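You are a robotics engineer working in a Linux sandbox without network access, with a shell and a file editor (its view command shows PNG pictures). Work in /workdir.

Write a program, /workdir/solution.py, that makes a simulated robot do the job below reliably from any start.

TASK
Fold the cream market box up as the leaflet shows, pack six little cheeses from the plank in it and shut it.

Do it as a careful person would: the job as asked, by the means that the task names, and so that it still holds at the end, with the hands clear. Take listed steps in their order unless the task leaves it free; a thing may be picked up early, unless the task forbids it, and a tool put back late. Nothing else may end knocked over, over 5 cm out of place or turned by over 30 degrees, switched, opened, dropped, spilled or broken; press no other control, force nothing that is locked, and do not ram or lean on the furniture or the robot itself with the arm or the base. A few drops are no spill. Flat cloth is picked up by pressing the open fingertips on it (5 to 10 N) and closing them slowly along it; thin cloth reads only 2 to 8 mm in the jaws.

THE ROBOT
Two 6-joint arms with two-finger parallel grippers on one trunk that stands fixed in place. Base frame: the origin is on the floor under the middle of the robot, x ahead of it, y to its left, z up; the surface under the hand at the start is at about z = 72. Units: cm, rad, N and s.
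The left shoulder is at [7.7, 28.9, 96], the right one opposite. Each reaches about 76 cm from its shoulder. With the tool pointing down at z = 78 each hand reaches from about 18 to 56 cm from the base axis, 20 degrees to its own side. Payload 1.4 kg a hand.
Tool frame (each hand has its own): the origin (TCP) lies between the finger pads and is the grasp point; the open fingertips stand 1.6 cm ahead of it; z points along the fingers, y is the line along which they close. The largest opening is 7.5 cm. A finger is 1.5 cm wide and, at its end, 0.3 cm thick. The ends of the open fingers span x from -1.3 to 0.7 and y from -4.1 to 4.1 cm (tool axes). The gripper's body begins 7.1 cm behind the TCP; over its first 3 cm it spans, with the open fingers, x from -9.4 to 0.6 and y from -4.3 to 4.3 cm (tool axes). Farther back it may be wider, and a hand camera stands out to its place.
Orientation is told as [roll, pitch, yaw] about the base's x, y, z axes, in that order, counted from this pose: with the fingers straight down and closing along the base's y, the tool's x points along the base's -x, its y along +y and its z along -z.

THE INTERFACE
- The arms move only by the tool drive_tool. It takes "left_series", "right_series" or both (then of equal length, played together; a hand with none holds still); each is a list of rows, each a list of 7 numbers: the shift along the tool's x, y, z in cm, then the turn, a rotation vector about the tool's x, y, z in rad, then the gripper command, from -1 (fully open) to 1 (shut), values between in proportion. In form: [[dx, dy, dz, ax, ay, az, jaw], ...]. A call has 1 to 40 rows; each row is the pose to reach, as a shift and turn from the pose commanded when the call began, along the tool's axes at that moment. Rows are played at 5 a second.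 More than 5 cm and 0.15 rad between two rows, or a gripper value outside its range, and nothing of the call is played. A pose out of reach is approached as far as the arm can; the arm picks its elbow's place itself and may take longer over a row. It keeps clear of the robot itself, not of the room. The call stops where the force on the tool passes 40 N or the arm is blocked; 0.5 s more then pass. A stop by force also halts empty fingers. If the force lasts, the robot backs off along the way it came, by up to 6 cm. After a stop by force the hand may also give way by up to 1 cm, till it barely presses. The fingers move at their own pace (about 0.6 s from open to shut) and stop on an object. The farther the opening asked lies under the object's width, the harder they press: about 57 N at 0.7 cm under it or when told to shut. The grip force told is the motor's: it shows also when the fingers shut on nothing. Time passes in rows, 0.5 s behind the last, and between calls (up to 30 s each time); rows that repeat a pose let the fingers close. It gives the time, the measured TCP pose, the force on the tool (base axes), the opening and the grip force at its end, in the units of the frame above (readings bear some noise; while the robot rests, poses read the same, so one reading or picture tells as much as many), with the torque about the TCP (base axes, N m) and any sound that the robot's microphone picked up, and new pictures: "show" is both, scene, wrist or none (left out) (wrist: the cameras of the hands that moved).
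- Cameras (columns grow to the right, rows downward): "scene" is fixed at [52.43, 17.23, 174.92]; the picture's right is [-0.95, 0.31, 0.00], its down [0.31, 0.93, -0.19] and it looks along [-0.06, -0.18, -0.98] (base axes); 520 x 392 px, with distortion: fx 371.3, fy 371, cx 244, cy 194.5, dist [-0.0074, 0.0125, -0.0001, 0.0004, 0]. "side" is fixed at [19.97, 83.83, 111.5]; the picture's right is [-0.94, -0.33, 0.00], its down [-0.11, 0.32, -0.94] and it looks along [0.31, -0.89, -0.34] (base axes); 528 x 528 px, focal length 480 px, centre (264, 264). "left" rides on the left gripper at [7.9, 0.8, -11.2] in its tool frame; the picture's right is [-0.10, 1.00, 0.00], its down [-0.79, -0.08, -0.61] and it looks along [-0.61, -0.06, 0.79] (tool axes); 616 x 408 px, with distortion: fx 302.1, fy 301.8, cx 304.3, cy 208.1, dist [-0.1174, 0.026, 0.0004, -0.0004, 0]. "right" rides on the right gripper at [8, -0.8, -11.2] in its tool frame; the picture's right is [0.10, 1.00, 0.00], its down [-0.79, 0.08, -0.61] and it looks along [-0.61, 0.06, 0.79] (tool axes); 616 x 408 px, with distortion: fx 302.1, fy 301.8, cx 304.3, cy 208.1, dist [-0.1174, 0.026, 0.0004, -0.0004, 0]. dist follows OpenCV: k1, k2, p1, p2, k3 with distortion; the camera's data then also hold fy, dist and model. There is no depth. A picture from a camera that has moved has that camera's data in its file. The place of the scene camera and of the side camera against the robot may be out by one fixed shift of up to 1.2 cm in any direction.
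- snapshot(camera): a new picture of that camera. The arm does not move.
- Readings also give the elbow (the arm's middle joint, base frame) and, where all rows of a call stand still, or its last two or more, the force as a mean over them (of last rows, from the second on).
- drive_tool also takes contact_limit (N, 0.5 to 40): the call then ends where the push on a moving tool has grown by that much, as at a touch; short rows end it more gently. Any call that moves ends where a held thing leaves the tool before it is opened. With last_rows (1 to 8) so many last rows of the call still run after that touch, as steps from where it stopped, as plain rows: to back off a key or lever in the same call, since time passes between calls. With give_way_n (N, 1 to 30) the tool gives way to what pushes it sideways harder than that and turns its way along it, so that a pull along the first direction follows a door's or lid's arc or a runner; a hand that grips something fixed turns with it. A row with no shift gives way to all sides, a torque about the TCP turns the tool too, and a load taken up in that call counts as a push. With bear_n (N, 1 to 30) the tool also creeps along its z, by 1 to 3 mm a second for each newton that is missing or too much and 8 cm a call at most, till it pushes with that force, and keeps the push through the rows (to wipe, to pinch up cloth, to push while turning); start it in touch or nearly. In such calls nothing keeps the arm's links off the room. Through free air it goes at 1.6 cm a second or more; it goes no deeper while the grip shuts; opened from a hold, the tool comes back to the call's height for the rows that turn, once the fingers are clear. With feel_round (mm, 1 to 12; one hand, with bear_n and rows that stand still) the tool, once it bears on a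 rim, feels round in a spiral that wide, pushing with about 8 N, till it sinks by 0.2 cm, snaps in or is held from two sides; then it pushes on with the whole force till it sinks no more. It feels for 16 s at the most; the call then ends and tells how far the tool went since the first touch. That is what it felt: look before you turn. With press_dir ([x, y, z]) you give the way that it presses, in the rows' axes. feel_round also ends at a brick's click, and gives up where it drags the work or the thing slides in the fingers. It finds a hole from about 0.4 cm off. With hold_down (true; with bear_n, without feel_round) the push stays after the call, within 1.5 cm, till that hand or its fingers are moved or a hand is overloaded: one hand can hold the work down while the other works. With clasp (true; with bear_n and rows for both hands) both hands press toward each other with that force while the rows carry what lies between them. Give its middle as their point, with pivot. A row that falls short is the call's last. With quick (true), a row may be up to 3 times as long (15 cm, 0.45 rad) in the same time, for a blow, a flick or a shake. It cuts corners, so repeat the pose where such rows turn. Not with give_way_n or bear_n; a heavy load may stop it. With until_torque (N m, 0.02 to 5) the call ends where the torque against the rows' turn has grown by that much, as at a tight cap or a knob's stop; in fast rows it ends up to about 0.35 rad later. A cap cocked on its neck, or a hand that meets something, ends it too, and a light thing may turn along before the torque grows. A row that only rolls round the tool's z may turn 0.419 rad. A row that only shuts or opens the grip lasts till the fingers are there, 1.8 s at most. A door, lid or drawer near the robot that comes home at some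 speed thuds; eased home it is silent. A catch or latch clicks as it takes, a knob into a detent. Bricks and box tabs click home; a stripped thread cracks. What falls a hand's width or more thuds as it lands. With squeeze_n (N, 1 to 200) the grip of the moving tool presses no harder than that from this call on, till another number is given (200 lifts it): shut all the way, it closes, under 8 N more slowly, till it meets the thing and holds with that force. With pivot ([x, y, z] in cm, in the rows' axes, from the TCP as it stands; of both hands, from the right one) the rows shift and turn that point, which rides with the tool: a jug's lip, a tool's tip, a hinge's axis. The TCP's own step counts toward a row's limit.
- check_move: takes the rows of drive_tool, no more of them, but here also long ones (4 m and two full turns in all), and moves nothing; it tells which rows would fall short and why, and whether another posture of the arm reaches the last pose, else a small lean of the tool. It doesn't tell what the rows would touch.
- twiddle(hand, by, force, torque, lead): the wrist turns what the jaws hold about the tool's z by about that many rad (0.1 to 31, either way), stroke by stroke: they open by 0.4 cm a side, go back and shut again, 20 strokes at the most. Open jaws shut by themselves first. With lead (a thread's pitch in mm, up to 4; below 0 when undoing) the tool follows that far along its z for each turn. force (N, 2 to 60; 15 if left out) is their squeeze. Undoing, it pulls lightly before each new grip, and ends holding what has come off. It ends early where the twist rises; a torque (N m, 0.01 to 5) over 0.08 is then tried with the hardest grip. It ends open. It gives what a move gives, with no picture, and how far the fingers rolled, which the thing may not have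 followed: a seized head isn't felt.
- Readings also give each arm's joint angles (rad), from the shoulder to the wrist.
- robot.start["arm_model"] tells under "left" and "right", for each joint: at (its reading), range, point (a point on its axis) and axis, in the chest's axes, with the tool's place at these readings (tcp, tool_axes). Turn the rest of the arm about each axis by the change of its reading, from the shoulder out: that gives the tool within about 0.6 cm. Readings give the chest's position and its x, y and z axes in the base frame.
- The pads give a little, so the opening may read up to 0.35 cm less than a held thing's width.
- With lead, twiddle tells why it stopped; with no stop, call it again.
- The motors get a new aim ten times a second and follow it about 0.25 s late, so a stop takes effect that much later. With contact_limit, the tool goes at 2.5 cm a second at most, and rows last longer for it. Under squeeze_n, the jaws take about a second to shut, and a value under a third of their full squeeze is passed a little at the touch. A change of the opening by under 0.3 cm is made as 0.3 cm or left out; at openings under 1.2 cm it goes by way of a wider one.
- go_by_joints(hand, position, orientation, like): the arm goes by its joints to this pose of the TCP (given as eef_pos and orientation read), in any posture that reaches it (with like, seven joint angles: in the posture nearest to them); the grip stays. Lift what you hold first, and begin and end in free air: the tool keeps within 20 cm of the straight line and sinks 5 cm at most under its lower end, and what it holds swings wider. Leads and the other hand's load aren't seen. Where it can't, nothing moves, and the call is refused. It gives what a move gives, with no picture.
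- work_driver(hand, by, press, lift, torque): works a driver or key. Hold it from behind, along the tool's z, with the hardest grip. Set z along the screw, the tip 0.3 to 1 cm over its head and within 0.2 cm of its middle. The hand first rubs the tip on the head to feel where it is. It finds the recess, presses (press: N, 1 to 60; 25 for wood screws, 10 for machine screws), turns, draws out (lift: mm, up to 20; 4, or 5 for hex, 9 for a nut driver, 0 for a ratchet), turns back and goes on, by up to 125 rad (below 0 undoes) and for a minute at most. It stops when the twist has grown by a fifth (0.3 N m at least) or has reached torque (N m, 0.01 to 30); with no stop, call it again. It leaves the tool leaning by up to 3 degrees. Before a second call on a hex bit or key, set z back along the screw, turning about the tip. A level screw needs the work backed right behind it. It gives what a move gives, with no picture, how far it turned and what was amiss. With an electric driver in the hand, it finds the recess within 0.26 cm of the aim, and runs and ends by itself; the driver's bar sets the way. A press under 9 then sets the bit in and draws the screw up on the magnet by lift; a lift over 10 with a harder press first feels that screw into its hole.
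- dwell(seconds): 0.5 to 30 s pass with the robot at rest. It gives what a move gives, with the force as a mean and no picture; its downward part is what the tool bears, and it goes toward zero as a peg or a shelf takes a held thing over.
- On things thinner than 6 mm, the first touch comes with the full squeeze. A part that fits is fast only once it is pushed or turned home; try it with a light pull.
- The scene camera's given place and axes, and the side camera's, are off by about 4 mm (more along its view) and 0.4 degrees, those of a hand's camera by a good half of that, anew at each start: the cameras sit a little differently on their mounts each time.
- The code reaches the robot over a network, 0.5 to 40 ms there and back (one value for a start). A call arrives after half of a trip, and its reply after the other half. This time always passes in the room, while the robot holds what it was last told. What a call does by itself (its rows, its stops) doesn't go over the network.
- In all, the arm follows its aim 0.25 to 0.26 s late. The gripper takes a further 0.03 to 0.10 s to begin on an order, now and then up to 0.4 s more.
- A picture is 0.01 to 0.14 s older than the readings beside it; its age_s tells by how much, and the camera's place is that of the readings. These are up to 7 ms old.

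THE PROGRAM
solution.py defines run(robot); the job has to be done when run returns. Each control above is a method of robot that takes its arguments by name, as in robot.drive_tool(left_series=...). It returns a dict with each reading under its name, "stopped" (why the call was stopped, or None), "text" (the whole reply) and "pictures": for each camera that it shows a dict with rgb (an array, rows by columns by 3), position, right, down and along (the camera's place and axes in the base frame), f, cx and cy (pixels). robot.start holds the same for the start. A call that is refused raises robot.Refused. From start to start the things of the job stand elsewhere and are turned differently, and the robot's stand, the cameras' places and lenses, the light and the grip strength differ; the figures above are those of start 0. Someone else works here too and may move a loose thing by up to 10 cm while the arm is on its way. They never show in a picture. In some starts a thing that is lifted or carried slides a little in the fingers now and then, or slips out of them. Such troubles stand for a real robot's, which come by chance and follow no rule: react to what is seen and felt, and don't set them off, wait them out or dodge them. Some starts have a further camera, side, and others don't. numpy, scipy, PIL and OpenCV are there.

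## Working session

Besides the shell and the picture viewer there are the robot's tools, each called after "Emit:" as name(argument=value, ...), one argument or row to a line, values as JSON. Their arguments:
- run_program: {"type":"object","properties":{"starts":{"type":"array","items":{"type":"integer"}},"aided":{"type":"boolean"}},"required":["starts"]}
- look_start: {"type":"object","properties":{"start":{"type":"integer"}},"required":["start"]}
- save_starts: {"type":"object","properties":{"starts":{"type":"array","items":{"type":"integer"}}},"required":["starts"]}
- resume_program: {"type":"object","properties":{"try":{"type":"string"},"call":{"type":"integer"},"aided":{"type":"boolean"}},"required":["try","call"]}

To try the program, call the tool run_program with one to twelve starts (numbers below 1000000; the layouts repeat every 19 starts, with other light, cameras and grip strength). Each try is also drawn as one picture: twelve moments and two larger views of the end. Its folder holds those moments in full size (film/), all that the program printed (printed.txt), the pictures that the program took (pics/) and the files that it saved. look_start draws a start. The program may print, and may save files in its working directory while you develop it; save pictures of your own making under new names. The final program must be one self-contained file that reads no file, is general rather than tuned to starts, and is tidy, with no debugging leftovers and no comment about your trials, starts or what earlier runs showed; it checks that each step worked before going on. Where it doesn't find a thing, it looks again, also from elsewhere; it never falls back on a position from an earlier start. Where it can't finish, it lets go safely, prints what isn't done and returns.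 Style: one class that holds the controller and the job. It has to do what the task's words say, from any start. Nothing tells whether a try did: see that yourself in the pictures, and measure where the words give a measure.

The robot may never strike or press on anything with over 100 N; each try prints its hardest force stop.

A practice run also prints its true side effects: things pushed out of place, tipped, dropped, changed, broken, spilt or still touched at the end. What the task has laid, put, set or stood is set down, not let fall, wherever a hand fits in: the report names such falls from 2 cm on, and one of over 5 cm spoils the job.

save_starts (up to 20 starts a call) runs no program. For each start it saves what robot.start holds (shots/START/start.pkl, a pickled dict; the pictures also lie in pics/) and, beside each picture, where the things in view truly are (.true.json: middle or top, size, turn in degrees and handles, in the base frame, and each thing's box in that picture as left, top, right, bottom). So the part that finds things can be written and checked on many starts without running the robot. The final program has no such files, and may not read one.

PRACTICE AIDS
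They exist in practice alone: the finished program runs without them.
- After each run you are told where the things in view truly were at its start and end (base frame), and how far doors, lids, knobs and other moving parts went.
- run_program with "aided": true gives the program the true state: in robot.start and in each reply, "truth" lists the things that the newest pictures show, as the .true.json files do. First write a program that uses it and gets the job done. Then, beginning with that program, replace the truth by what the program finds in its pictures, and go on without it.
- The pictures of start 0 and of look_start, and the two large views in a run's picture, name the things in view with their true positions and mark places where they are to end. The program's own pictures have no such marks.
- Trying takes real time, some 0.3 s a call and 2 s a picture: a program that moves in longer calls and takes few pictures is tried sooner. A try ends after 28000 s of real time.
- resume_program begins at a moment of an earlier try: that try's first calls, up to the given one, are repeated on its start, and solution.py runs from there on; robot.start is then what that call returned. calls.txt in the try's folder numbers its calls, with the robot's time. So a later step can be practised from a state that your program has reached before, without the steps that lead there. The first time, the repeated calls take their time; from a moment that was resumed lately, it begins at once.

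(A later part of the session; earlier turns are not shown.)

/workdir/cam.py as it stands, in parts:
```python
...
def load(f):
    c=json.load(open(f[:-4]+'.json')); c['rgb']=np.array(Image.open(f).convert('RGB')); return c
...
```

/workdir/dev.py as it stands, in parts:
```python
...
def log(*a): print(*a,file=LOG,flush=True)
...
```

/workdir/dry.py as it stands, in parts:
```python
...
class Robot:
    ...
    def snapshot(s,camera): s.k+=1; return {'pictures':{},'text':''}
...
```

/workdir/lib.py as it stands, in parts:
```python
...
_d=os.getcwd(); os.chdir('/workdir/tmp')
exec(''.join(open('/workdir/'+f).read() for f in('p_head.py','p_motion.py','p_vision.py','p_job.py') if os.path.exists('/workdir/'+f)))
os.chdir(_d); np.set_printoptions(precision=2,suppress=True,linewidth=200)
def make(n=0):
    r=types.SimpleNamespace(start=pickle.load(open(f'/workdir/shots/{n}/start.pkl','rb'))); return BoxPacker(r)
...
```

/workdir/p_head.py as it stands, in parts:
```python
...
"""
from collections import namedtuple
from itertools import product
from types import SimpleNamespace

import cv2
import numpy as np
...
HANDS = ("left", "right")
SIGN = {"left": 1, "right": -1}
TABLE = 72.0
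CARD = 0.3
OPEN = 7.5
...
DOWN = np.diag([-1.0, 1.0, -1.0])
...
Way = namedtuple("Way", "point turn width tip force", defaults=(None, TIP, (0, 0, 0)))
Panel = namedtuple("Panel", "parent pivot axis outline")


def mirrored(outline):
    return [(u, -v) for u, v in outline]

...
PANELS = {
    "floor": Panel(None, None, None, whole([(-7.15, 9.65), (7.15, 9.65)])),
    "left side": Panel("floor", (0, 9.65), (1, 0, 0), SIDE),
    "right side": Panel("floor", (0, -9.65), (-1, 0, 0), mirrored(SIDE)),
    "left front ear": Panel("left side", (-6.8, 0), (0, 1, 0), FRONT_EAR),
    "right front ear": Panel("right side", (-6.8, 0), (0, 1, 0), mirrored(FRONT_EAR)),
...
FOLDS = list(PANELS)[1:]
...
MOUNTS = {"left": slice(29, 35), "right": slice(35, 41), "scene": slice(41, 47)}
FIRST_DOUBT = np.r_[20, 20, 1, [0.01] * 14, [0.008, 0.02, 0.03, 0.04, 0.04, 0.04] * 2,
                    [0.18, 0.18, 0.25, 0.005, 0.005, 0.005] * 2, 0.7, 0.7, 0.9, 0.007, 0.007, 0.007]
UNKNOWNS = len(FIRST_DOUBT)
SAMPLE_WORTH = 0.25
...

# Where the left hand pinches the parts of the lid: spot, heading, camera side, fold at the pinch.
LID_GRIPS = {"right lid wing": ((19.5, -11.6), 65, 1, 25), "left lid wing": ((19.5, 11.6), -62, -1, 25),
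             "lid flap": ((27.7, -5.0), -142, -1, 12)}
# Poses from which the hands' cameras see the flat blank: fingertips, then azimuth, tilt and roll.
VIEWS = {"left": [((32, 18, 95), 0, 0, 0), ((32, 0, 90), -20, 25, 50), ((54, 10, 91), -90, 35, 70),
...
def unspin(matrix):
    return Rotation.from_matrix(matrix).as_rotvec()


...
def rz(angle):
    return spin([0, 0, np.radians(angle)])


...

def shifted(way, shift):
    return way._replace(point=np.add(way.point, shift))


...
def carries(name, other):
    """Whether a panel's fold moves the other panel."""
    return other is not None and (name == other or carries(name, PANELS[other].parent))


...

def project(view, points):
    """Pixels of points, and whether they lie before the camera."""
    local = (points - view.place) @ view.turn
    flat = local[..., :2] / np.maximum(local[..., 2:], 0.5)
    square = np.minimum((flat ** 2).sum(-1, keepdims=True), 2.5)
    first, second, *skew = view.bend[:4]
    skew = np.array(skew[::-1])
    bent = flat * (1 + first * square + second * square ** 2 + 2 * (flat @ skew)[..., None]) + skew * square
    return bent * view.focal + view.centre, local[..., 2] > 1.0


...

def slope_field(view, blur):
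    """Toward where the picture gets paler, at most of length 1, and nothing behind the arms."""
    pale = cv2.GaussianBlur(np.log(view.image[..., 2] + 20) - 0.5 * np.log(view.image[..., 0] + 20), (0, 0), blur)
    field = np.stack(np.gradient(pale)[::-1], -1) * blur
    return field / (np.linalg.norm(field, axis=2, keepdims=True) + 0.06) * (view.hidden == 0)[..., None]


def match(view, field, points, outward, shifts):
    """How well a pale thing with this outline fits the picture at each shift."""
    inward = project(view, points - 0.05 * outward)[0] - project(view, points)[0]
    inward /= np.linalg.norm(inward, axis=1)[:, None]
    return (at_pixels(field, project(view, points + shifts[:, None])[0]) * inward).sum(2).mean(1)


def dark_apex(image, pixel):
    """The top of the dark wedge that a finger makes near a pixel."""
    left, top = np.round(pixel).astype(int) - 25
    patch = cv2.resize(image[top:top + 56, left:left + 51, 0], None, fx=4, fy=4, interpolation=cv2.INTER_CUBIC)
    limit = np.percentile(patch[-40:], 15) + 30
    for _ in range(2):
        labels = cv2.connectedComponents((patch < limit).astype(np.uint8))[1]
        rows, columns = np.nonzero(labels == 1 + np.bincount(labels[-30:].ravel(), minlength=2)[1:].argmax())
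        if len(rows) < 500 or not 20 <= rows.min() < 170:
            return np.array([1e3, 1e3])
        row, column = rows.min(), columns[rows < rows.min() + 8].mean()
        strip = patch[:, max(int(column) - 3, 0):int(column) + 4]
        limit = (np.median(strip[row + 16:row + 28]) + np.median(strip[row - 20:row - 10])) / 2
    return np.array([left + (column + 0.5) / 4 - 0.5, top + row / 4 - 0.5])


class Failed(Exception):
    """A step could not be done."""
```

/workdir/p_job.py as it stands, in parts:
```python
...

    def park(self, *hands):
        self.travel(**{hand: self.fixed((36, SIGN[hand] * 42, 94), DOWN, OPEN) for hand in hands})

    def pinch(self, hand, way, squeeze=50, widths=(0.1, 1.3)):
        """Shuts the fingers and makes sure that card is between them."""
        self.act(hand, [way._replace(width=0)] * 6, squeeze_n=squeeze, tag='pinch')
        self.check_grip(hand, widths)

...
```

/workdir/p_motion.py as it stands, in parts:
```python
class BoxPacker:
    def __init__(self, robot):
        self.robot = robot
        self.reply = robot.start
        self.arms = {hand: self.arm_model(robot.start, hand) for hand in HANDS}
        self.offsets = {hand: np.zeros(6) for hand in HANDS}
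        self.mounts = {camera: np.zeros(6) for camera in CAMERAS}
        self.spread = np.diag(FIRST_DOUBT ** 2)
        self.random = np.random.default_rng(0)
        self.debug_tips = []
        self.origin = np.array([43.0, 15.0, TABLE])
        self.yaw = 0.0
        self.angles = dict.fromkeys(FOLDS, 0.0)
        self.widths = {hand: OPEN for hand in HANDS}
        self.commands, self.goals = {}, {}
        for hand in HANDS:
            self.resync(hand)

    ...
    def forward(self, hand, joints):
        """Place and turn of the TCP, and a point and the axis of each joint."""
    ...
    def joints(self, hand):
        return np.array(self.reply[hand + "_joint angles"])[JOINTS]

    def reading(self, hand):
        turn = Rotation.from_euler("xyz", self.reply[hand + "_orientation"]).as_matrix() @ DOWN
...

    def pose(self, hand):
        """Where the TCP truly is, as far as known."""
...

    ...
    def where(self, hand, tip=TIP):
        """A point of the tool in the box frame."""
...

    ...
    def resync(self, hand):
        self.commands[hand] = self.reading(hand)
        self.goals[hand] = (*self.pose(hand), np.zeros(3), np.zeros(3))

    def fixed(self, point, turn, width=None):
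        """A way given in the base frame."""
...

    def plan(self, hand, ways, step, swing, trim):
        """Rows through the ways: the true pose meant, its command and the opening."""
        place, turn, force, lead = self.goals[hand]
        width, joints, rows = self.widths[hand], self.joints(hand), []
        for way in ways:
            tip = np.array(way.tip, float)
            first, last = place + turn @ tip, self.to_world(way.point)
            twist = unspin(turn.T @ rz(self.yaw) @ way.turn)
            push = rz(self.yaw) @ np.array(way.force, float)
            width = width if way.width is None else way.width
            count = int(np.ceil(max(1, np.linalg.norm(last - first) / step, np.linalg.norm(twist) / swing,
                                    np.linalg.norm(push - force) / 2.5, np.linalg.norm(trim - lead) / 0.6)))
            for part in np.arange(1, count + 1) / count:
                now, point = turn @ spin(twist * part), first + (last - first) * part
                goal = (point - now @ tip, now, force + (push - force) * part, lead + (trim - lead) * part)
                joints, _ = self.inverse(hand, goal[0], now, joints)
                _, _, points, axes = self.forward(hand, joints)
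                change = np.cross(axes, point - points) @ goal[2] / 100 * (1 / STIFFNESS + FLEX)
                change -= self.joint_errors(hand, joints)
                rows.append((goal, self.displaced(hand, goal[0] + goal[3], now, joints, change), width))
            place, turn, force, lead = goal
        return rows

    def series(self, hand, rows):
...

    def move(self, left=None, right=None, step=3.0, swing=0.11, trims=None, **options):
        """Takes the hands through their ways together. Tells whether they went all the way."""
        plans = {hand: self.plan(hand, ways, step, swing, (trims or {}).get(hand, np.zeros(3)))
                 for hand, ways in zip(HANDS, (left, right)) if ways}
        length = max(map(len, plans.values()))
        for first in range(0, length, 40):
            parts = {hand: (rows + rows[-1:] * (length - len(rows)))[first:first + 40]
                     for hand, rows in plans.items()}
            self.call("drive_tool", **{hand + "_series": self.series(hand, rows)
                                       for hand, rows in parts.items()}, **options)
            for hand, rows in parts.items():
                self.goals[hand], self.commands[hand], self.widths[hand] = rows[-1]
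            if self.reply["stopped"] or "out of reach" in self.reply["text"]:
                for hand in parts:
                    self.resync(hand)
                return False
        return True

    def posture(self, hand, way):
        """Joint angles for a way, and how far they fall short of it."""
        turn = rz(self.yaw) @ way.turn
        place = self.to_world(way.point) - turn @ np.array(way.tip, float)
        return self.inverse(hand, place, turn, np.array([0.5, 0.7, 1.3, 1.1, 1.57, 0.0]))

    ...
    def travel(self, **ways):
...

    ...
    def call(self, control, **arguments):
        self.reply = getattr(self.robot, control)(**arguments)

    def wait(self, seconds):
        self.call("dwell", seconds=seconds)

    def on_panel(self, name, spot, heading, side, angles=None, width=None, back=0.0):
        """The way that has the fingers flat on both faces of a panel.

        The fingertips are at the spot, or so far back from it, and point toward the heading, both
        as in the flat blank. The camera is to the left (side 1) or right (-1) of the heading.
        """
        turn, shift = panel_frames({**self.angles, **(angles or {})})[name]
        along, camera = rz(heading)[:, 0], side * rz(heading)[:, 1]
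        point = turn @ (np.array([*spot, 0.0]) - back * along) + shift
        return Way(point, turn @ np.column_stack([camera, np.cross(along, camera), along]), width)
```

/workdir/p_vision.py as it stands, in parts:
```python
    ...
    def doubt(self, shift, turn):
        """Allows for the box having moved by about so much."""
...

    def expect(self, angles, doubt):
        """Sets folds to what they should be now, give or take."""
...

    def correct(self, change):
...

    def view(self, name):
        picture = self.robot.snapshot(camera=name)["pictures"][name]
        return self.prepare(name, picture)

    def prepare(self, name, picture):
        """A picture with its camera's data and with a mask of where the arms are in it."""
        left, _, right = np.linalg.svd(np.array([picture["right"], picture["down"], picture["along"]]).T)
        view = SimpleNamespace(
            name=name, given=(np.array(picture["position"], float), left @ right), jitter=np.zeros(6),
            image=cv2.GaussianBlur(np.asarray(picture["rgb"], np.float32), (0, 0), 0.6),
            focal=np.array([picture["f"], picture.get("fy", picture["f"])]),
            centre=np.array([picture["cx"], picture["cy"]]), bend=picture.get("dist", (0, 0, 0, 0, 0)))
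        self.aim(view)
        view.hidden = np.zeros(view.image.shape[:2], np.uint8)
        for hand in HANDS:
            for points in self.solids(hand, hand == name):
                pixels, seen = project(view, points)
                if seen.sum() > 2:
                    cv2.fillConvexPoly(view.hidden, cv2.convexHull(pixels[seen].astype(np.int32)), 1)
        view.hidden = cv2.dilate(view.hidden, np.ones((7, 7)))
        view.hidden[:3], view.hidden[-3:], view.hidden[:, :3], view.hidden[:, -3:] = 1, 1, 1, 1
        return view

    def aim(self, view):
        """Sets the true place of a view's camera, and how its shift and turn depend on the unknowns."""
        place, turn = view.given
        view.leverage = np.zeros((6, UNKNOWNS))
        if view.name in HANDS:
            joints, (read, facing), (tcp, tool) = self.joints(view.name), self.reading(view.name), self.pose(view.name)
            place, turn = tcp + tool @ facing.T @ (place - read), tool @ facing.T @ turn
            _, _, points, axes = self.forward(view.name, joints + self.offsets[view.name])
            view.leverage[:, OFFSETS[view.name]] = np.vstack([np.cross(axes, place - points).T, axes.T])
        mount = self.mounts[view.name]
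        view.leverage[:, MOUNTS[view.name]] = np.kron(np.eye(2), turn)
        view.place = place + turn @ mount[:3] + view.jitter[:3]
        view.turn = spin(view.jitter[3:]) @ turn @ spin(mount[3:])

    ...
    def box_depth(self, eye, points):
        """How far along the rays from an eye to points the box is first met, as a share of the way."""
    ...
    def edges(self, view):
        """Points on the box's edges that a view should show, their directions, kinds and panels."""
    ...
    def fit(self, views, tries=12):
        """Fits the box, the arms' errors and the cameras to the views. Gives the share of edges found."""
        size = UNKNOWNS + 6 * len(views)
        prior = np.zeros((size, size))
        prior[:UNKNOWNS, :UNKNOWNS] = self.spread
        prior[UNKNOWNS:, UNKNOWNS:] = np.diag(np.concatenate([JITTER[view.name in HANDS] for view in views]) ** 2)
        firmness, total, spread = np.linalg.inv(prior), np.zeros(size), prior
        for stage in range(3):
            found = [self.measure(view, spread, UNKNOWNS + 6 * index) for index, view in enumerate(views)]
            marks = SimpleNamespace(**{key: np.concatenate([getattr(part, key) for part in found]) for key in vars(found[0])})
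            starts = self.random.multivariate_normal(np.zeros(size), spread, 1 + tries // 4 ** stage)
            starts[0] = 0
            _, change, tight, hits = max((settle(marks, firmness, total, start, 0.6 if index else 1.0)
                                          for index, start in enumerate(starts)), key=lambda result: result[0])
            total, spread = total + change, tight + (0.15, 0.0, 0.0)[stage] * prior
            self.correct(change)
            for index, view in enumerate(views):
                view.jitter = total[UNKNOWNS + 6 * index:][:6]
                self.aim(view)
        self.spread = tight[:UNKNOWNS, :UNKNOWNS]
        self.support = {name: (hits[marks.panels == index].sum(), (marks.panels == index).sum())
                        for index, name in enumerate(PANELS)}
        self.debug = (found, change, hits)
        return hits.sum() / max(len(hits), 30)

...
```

View /workdir/tmp/t.png

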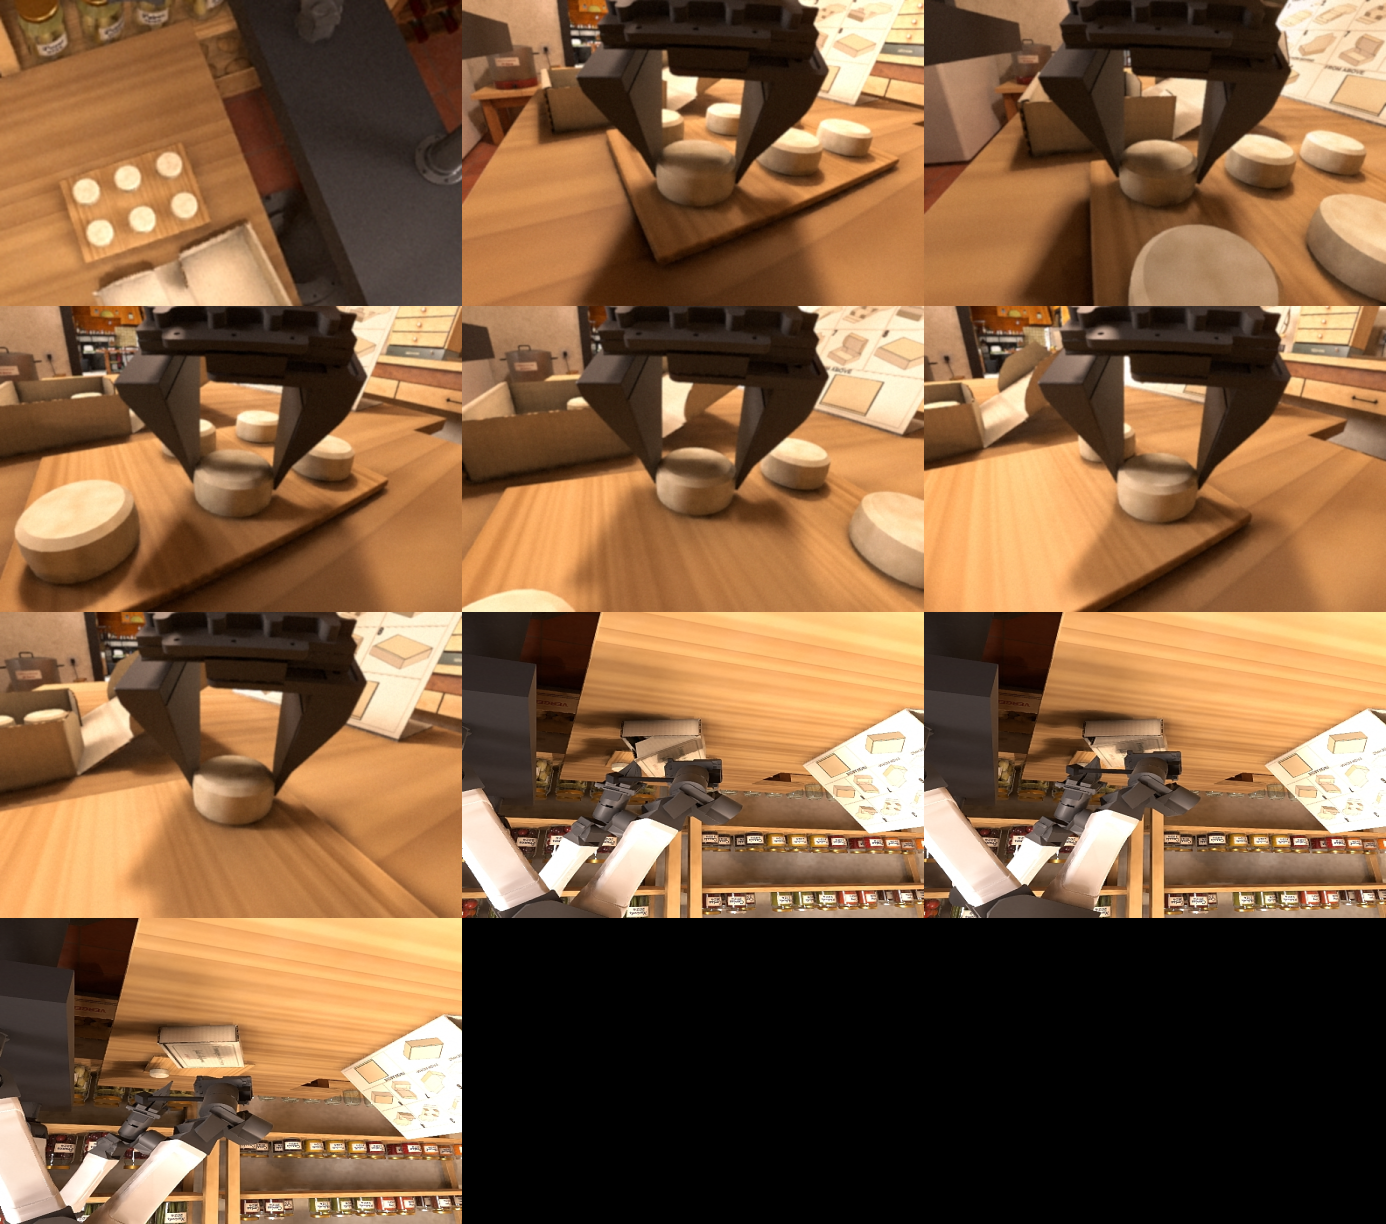

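```bash
cd /workdir && python3 - <<'E'
import re
s=open('p_head.py').read()
s=s.replace('''from collections import namedtuple
from itertools import product
''','''from collections import namedtuple
from copy import deepcopy
from functools import partial
from itertools import product
''')
s=s.replace('''SIGN = {"left": 1, "right": -1}
''','''SIGN = {"left": 1, "right": -1}
OTHER = {"left": "right", "right": "left"}
''')
s=s.replace('''Panel = namedtuple("Panel", "parent pivot axis outline")
''','''Panel = namedtuple("Panel", "parent pivot axis outline")
# Fingers flat on both faces of a panel, as in the flat blank: their tips at `spot`, so deep above the card,
# pointing toward `heading`, with the camera to the left (`side` 1) or right (-1) of that.
Grip = namedtuple("Grip", "panel spot heading side depth", defaults=(0.0,))
''')
s=s.replace('''[0.18, 0.18, 0.25, 0.005, 0.005, 0.005] * 2, 0.7, 0.7, 0.9, 0.007, 0.007, 0.007]
''','''[0.2, 0.2, 0.3, 0.005, 0.005, 0.005] * 2, 0.7, 0.7, 0.9, 0.007, 0.007, 0.007]
DRIFT = np.r_[0.3, 0.3, 0.017, [0.026] * 14, [0.0005] * 12, np.zeros(18)]
BELIEF = ("origin", "yaw", "angles", "offsets", "mounts", "spread", "support")
''')
s=s.replace('''# Where the left hand pinches the parts of the lid: spot, heading, camera side, fold at the pinch.
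LID_GRIPS = {"right lid wing": ((19.5, -11.6), 65, 1, 25), "left lid wing": ((19.5, 11.6), -62, -1, 25),
             "lid flap": ((27.7, -5.0), -142, -1, 12)}
''','''# The cheeses: their size, the tops on which they may stand, and their rows and columns in the box.
CHEESE_RADIUS, CHEESE_HEIGHT, PLANK = 2.55, 2.4, TABLE + 1.0
RING = np.array([(np.cos(angle), np.sin(angle), 0) for angle in np.radians(np.arange(0, 360, 7.5))])
SLOTS = ((1, 0), (1, 1), (1, -1), (-1, 0), (-1, 1), (-1, -1))

''')
s=s.replace('''def shifted(way, shift):''','''def grid(reach, step, heights=(0.0,)):
    """Shifts over a square, at each of the heights."""
    steps = np.arange(-reach, reach + step / 2, step)
    return np.stack(np.meshgrid(steps, steps, heights), -1).reshape(-1, 3)


def side_grip(hand, tilt, u=0.0, height=1.4):
    sign = SIGN[hand]
    return Grip(hand + " side", (u, sign * (9.65 + height)), sign * (tilt - 90), -sign)


def front_grip(height):
    return Grip("front wall", (-7.0 - height, -5.0), 32, -1, 0.35)


def shifted(way, shift):''')
s=s.replace('''def slope_field(view, blur):
    """Toward where the picture gets paler, at most of length 1, and nothing behind the arms."""
    pale = cv2.GaussianBlur(np.log(view.image[..., 2] + 20) - 0.5 * np.log(view.image[..., 0] + 20), (0, 0), blur)
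''','''def slope_field(view, blur, red=0.5):
    """Toward where the picture gets paler, at most of length 1, and nothing behind the arms."""
    pale = cv2.GaussianBlur(np.log(view.image[..., 2] + 20) - red * np.log(view.image[..., 0] + 20), (0, 0), blur)
''')
s=s.replace('''def dark_apex(image, pixel):''','''def match_cheese(view, foot, shifts, blur):
    """How well a cheese fits the picture, standing on this point moved by each shift."""
    far = RING @ (foot - view.place) > 0
    points = foot + RING * CHEESE_RADIUS + np.outer(np.where(far, CHEESE_HEIGHT - 0.2, 0.1), (0, 0, 1))
    return match(view, slope_field(view, blur, 0.8 if view.name in HANDS else 0.5), points, RING, shifts)


def dark_apex(image, pixel):''')
open('p_head.py','w').write(s)

s=open('p_motion.py').read()
s=s.replace('''        self.debug_tips = []
''','''        self.support = np.zeros((2, len(PANELS)))
        self.eyes = {hand: self.eye(hand) for hand in HANDS}
''')
s=s.replace('''        self.commands, self.goals = {}, {}
''','''        self.grips = dict.fromkeys(HANDS)
        self.clicks = 0
        self.commands, self.goals = {}, {}
''')
a=s.index('    def move(self'); b=s.index('    def posture(')
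s=s[:a]+'''    def move(self, left=None, right=None, step=3.0, swing=0.11, **options):
        """Takes the hands through their ways together."""
        plans = {hand: self.plan(hand, ways, step, swing) for hand, ways in zip(HANDS, (left, right)) if ways}
        length = max(map(len, plans.values()))
        for first in range(0, length, 40):
            parts = {hand: (rows + rows[-1:] * (length - len(rows)))[first:first + 40]
                     for hand, rows in plans.items()}
            self.call("drive_tool", **{hand + "_series": self.series(hand, rows)
                                       for hand, rows in parts.items()}, **options)
            for hand, rows in parts.items():
                self.goals[hand], self.commands[hand], self.widths[hand] = rows[-1]
            if self.reply["stopped"] or "out of reach" in self.reply["text"]:
                self.check_arrival(parts)

    def check_arrival(self, hands):
        """After a move that ended early, makes sure that the hands got nearly there."""
        goals = {hand: self.goals[hand] for hand in hands}
        for hand in hands:
            self.resync(hand)
        for hand, (place, turn, _) in goals.items():
            at, now = self.pose(hand)
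            if np.linalg.norm(at - place) > 2.0 or np.linalg.norm(unspin(now.T @ turn)) > 0.15:
                raise Failed(self.reply["stopped"] or f"the {hand} hand can't get there")

    def act(self, hand, ways, **options):
        self.move(**{hand: ways}, **options)

'''+s[b:]
s=s.replace('''        self.goals[hand] = (*self.pose(hand), np.zeros(3), np.zeros(3))''','''        self.goals[hand] = (*self.pose(hand), np.zeros(3))''')
s=s.replace('def plan(self, hand, ways, step, swing, trim):','def plan(self, hand, ways, step, swing):')
s=s.replace('place, turn, force, lead = self.goals[hand]','place, turn, force = self.goals[hand]')
s=s.replace('''np.linalg.norm(push - force) / 2.5, np.linalg.norm(trim - lead) / 0.6)))''','''np.linalg.norm(push - force) / 2.5)))''')
s=s.replace('''force + (push - force) * part, lead + (trim - lead) * part)''','''force + (push - force) * part)''')
s=s.replace('goal[0] + goal[3], now','goal[0], now').replace('place, turn, force, lead = goal','place, turn, force = goal')
s=s.replace('''        self.reply = getattr(self.robot, control)(**arguments)
''','''        try:
            self.reply = getattr(self.robot, control)(**arguments)
        except self.robot.Refused as refusal:
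            raise Failed(f"refused: {refusal}") from None
        self.clicks += self.reply["text"].partition("heard:")[2].partition("\\n")[0].count("click")
''')
a=s.index('    def on_panel(')
s=s[:a]+'''    def park(self, *hands):
        self.travel(**{hand: self.fixed((36, SIGN[hand] * 42, 94), DOWN, OPEN) for hand in hands})

'''
open('p_motion.py','w').write(s)

s=open('p_vision.py').read()
a=s.index('    def view(self'); b=s.index('        view.hidden = np.zeros')
s=s[:a]+'''    def belief(self):
        return deepcopy({name: getattr(self, name) for name in BELIEF})

    def believe(self, belief):
        vars(self).update(deepcopy(belief))

    def eye(self, hand):
        """Place and turn of a hand's camera in the tool's axes."""
        (place, turn), (tcp, tool) = camera_pose(self.reply["pictures"][hand]), self.reading(hand)
        return tool.T @ (place - tcp), tool.T @ turn

    def view(self, name):
        return self.prepare(name, self.robot.snapshot(camera=name)["pictures"][name])

    def prepare(self, name, picture):
        """A picture with its camera's data and with a mask of where the arms are in it."""
        view = SimpleNamespace(
            name=name, given=camera_pose(picture), bend=picture.get("dist", (0, 0, 0, 0, 0)),
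            image=cv2.GaussianBlur(np.asarray(picture["rgb"], np.float32), (0, 0), 0.6),
            focal=np.array([picture["f"], picture.get("fy", picture["f"])]),
            centre=np.array([picture["cx"], picture["cy"]]))
        self.aim(view)
'''+s[b:]
s=s.replace('''    def aim(self, view):''','''    def aim(self, view, jitter=np.zeros(6)):''')
s=s.replace('''            joints, (read, facing), (tcp, tool) = self.joints(view.name), self.reading(view.name), self.pose(view.name)
            place, turn = tcp + tool @ facing.T @ (place - read), tool @ facing.T @ turn
            _, _, points, axes = self.forward(view.name, joints + self.offsets[view.name])
''','''            (tcp, tool), (place, turn) = self.pose(view.name), self.eyes[view.name]
            place, turn = tcp + tool @ place, tool @ turn
            _, _, points, axes = self.forward(view.name, self.joints(view.name) + self.offsets[view.name])
''')
s=s.replace('view.jitter[:3]','jitter[:3]').replace('view.jitter[3:]','jitter[3:]')
s=s.replace('''        for stage in range(3):
            found =''','''        for view in views:
            self.aim(view)
        for stage in range(3):
            found =''')
s=s.replace('''                view.jitter = total[UNKNOWNS + 6 * index:][:6]
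                self.aim(view)
''','''                self.aim(view, total[UNKNOWNS + 6 * index:][:6])
''')
a=s.index('        self.support = {'); 
s=s[:a]+'''        self.support = np.array([np.bincount(marks.panels[kind], minlength=len(PANELS)) for kind in (hits, ~hits)])
        self.debug = (found, change, hits)

    def share(self, panel=None):
        """The share of the edges, or of one panel's, that the last fit found in the pictures."""
        found, missed = self.support.sum(1) if panel is None else self.support[:, list(PANELS).index(panel)]
        return (found + 2) / (found + missed + 4)

    def search(self, view, reach):
        """Finds the box in the overhead view, wherever it lies within reach."""
        self.aim(view)
        origin, shifts, best = self.origin, grid(reach, 0.7), []
        hidden, view.hidden = view.hidden, np.zeros_like(view.hidden)
        points, across, bright, _ = self.edges(view)
        view.hidden = hidden
        field, keep = slope_field(view, 1.8), np.flatnonzero(bright)[::max(1, bright.sum() // 130)]
        for turn in range(-48, 49, 3):
            scores = match(view, field, origin + (points[keep] - origin) @ rz(turn).T, across[keep] @ rz(turn).T, shifts)
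            best.append((scores.max(), turn, *shifts[scores.argmax()]))
        _, turn, *shift = max(best)
        self.origin, self.yaw = origin + shift, self.yaw + turn
        self.spread[:3], self.spread[:, :3] = 0, 0
        self.doubt(0.9, 2.5)

    def reconsider(self, views, start, guesses, panel=None):
        """Fits anew after each of the guesses, and keeps the outcome if it is clearly better."""
        best, belief = self.support.sum(1) @ (1, -1) + 20, self.belief()
        for guess in guesses:
            self.believe(start)
            guess()
            self.fit(views, 4)
            if self.support.sum(1) @ (1, -1) > best and self.share(panel) > 0.7:
                best, belief = self.support.sum(1) @ (1, -1), self.belief()
        self.believe(belief)

    def look(self, *hands):
        """Fits the model to new pictures from overhead and from these hands, or else from those near the box."""
        hands = hands or [hand for hand in HANDS if np.linalg.norm(self.where(hand)) < 32]
        views = [self.view(name) for name in ("scene", *hands)]
        self.update(views)
        return views

    def update(self, views):
        self.spread += np.diag(DRIFT ** 2)
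        start = self.belief()
        self.fit(views)
        if self.share() < 0.8:
            self.reconsider(views, start, [partial(self.search, views[0], 13)])
        for name in FOLDS:
            if self.share(name) < 0.4:
                start = self.belief()
                start["spread"] += np.diag(DRIFT ** 2)
                self.reconsider(views, start, [partial(self.refold, name, angle) for angle in range(0, 141, 10)], name)
        for view in views:
            self.aim(view)

    def refold(self, name, angle):
        """Guesses a fold's angle anew, and doubts the folds that it carries."""
        self.expect({other: self.angles[other] for other in FOLDS if carries(name, other)}, 8)
        self.expect({name: angle}, 4)

    def sight_fingertips(self, views):
        """Corrects a hand camera's mount by where its views show the open fingertips."""
        view, image = views[-1], np.max([view.image for view in views], axis=0)
        place, turn = self.pose(view.name)
        for side in (1, -1):
            self.aim(view)
            point = place + turn @ (0.6, side * (OPEN / 2 + 0.21), 1.6)
            pixel = project(view, point[None])[0][0]
            slopes = (project(view, point + np.eye(3) * 0.01)[0] - pixel).T / 0.01
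            motion = np.zeros((2, UNKNOWNS))
            motion[:, MOUNTS[view.name]] = -np.hstack([slopes @ view.turn, np.cross(point - view.place, slopes) @ view.turn])
            miss = dark_apex(image, pixel) - pixel
            weight = np.linalg.inv(motion @ self.spread @ motion.T + np.eye(2) * 0.8 ** 2)
            if np.abs(miss).max() < 15:
                gain = self.spread @ motion.T @ weight
                self.correct(gain @ miss)
                self.spread -= gain @ motion @ self.spread

    def loose_cheeses(self, view):
        """The feet of the cheeses that the overhead view shows outside the box."""
        middle, shifts = np.array([44.0, -12.0, PLANK]), grid(24, 0.25)
        scores = match_cheese(view, middle, shifts, 1.2)
        scores[np.isfinite(self.box_depth(view.place, middle + shifts + (0, 0, 2.4)))] = 0
        feet = []
        while scores.max() > 0.5:
            feet.append(middle + shifts[scores.argmax()])
            scores[np.linalg.norm(middle + shifts - feet[-1], axis=1) < 4.5] = 0
        return feet

    @staticmethod
    def refine_cheese(views, foot, reach, heights):
        """Where near a place a cheese's foot fits the views best, and how well."""
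        for shifts, blur in ((grid(reach, 0.2, heights), 2.0), (grid(0.3, 0.05), 1.0)):
            scores = np.mean([match_cheese(view, foot, shifts, blur * (1.8 if view.name in HANDS else 1)) for view in views], 0)
            foot = foot + shifts[scores.argmax()]
        return foot, scores.max()

'''
open('p_vision.py','w').write(s)
s=open('p_head.py').read()
s=s.replace('''def project(view, points):''','''def camera_pose(picture):
    left, _, right = np.linalg.svd(np.array([picture["right"], picture["down"], picture["along"]]).T)
    return np.array(picture["position"], float), left @ right


def project(view, points):''')
open('p_head.py','w').write(s)
E
mv p_job.py tmp/p_job_old.py
cat > tmp/a.py <<'E'
exec(open('/workdir/lib.py').read())
import json
for n in range(19):
    c=make(n); v=c.prepare('scene',c.reply['pictures']['scene']); T=json.load(open(f'/workdir/shots/{n}/pics/000_scene.true.json'))['things']
    b=[x for x in T if x['name']=='cream market box'][0]; c.origin[:2]=b['centre'][:2]; c.yaw=b['yaw']+90
    C=np.array([x['centre'] for x in T if x['name']=='little cheese'])
    middle, shifts = np.array([44.0, -12.0, PLANK]), grid(24, 0.25); sc=match_cheese(v,middle,shifts,1.2); out=[]
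    for i in range(8):
        f=middle+shifts[sc.argmax()]; d=np.linalg.norm(C[:,:2]-f[:2],axis=1).min(); out.append('%.2f%s'%(sc.max(),'' if d<2 else '*(%d,%d)'%tuple(f[:2])))
        sc[np.linalg.norm(middle+shifts-f,axis=1)<4.5]=0
    print(n,*out,len(c.loose_cheeses(v)))
E
python3 tmp/a.py
```

```text
0 0.73 0.73 0.73 0.72 0.59 0.38*(50,1) 0.36 0.34*(68,9) 5
1 0.70 0.69 0.68 0.68 0.67 0.67 0.25*(66,8) 0.23*(20,-26) 6
2 0.63 0.62 0.61 0.43 0.34*(24,-31) 0.30*(24,-23) 0.27*(24,-17) 0.27*(63,5) 3
3 0.71 0.69 0.69 0.65 0.43*(54,1) 0.37*(34,0) 0.27*(28,8) 0.27*(48,1) 4
4 0.64 0.61 0.61 0.28*(58,7) 0.28 0.24*(62,11) 0.23*(40,0) 0.20*(28,12) 3
5 0.70 0.69 0.68 0.47 0.31*(54,4) 0.27*(23,-20) 0.27*(65,6) 0.25 3
6 0.70 0.69 0.68 0.67 0.27*(57,3) 0.26 0.25*(68,5) 0.21*(62,5) 4
7 0.66*(55,-17) 0.66*(47,-17) 0.43 0.41 0.35 0.32*(56,9) 0.31*(25,-20) 0.26*(55,-34) 2
8 0.70 0.70 0.69 0.46 0.30*(24,-24) 0.29*(24,-10) 0.27*(65,5) 0.25*(24,-19) 3
9 0.72 0.69*(47,-9) 0.69*(55,-9) 0.67*(55,-17) 0.66*(47,-17) 0.37*(56,2) 0.32*(39,-17) 0.31*(48,1) 5
10 0.66 0.64 0.48 0.37 0.34 0.31*(25,-20) 0.30*(25,-25) 0.30*(56,2) 2
11 0.76 0.74 0.73 0.72 0.34 0.32 0.30*(20,-30) 0.29*(55,5) 4
12 0.63 0.48 0.36 0.35 0.32*(25,-30) 0.30*(25,-23) 0.29 0.27*(65,2) 1
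13 0.65 0.64 0.63 0.53 0.32*(53,5) 0.25*(64,9) 0.24*(59,8) 0.23*(27,11) 4
14 0.65 0.40 0.34 0.33*(24,-20) 0.32*(24,-29) 0.32*(60,11) 0.26 0.23*(55,8) 1
15 0.70 0.69 0.68 0.68 0.29*(23,-21) 0.29*(23,-32) 0.28 0.27*(23,-25) 4
16 0.69 0.68 0.67 0.67 0.66 0.65 0.39*(54,-1) 0.34*(24,-2) 6
17 0.67 0.66 0.58 0.52 0.36*(24,-1) 0.28*(24,-18) 0.25*(67,7) 0.25*(24,-35) 4
18 0.72 0.71 0.69 0.68 0.57 0.36*(59,1) 0.28*(65,4) 0.25*(23,-25) 5
```

```bash
cd /workdir && cat > tmp/a.py <<'E'
exec(open('/workdir/lib.py').read())
KNOWN={0:dict(left=[0.07,-0.64,1.02,-0.59,-0.67,-1.93],right=[-0.16,2.25,-3.37,4.19,2.87,-2.42]),5:dict(left=[0.52,-0.25,0.41,0.07,1.08,0.11],right=[0.07,0.76,-0.67,1.7,2.53,2.69])}
ims=[]
def draw(v,foot):
    im=np.clip(v.image,0,255).astype(np.uint8).copy(); im=cv2.resize(im,None,fx=2,fy=2)
    far = RING @ (foot - view.place) > 0
    P=project(v,foot + RING * CHEESE_RADIUS + np.outer(np.where(far, CHEESE_HEIGHT - 0.2, 0.1), (0, 0, 1)))[0]
    for p in P: cv2.circle(im,tuple(np.round((p+.5)*2-.5).astype(int)),2,(0,255,0),-1)
    x,y=(P.mean(0)*2).astype(int); im=np.pad(im,((200,200),(200,200),(0,0)))[y+60:y+340,x+40:x+360]
    ims.append(im[::-1,::-1])
for run,n in (('062_start0',0),('063_start5',5)):
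    c=make(n)
    for h in HANDS: c.offsets[h]=np.radians(KNOWN[n][h])
    c.sight_fingertips([c.prepare('right',c.reply['pictures']['right'])]); print(c.mounts['right'])
    for s in pickle.load(open(f'runs/{run}/shots.pkl','rb')):
        if 'right' not in s['pictures'] or s['n'] not in (155,163,171,179,187,195,143): continue
        c.reply=s['reply']; view=c.prepare('right',s['pictures']['right']); p,t=c.pose('right')
        C=np.array([x['centre'] for x in s.get('cheeses') or s['reply']['truth'] if x['name']=='little cheese'])
        for true in C[np.argsort(np.linalg.norm(C-p,axis=1))][:1 if n==0 else 12:2]:
            true=true-(0,0,1.2); foot,q=c.refine_cheese([view],true+(.5,-.6,0),1.6,np.arange(-1,1.1,.25) if n==0 else (0,-1))
            print(s['n'],foot-true,'%.2f'%q,t.T@(foot+(0,0,1.2)-p),t.T@(true+(0,0,1.2)-p)); draw(view,foot)
ims=ims[:12]; cv2.imwrite('tmp/t.png',np.vstack([np.hstack(ims[i:i+4]) for i in range(0,12,4)])[...,::-1])
E
python3 tmp/a.py
```

```text
[ 0.09  0.1  -0.29 -0.    0.    0.  ]
155 [ 0.45  0.35 -0.75] 0.36 [-0.41  0.12  1.75] [-0.26  0.3   0.84]
163 [ 0.25  0.75 -0.75] 0.33 [-0.52  0.07  1.97] [-0.15  0.03  0.95]
171 [ 0.25 -0.05 -0.75] 0.38 [-0.01  0.08  1.67] [-0.24  0.31  0.95]
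179 [ 0.2   0.25 -0.75] 0.40 [-0.19  0.05  1.71] [-0.24  0.11  0.9 ]
187 [ 0.25 -0.15 -1.  ] 0.32 [0.22 0.07 1.91] [-0.18  0.36  0.99]
195 [-0.1  -0.15 -0.75] 0.37 [0.13 0.07 1.44] [-0.36  0.06  0.85]
[-0.01 -0.03  0.5   0.   -0.   -0.  ]
143 [ 0.15 -0.15 -1.  ] 0.59 [-3.32  2.4  16.24] [-3.23  2.61 15.24]
143 [ 0.15 -0.15 -1.  ] 0.59 [-3.32  2.4  16.24] [-3.23  2.61 15.24]
143 [ 0.15 -0.55 -1.  ] 0.67 [ 0.19 -5.67 16.19] [ 0.13 -5.1  15.19]
143 [-0.15 -0.2  -1.  ] 0.63 [ 4.49  5.76 16.3 ] [ 4.28  5.9  15.3 ]
143 [-0.15 -0.2  -1.  ] 0.63 [ 4.49  5.76 16.3 ] [ 4.28  5.9  15.3 ]
143 [-0.1  -0.35 -1.  ] 0.23 [ 7.77 -2.14 16.25] [ 7.56 -1.84 15.25]
```

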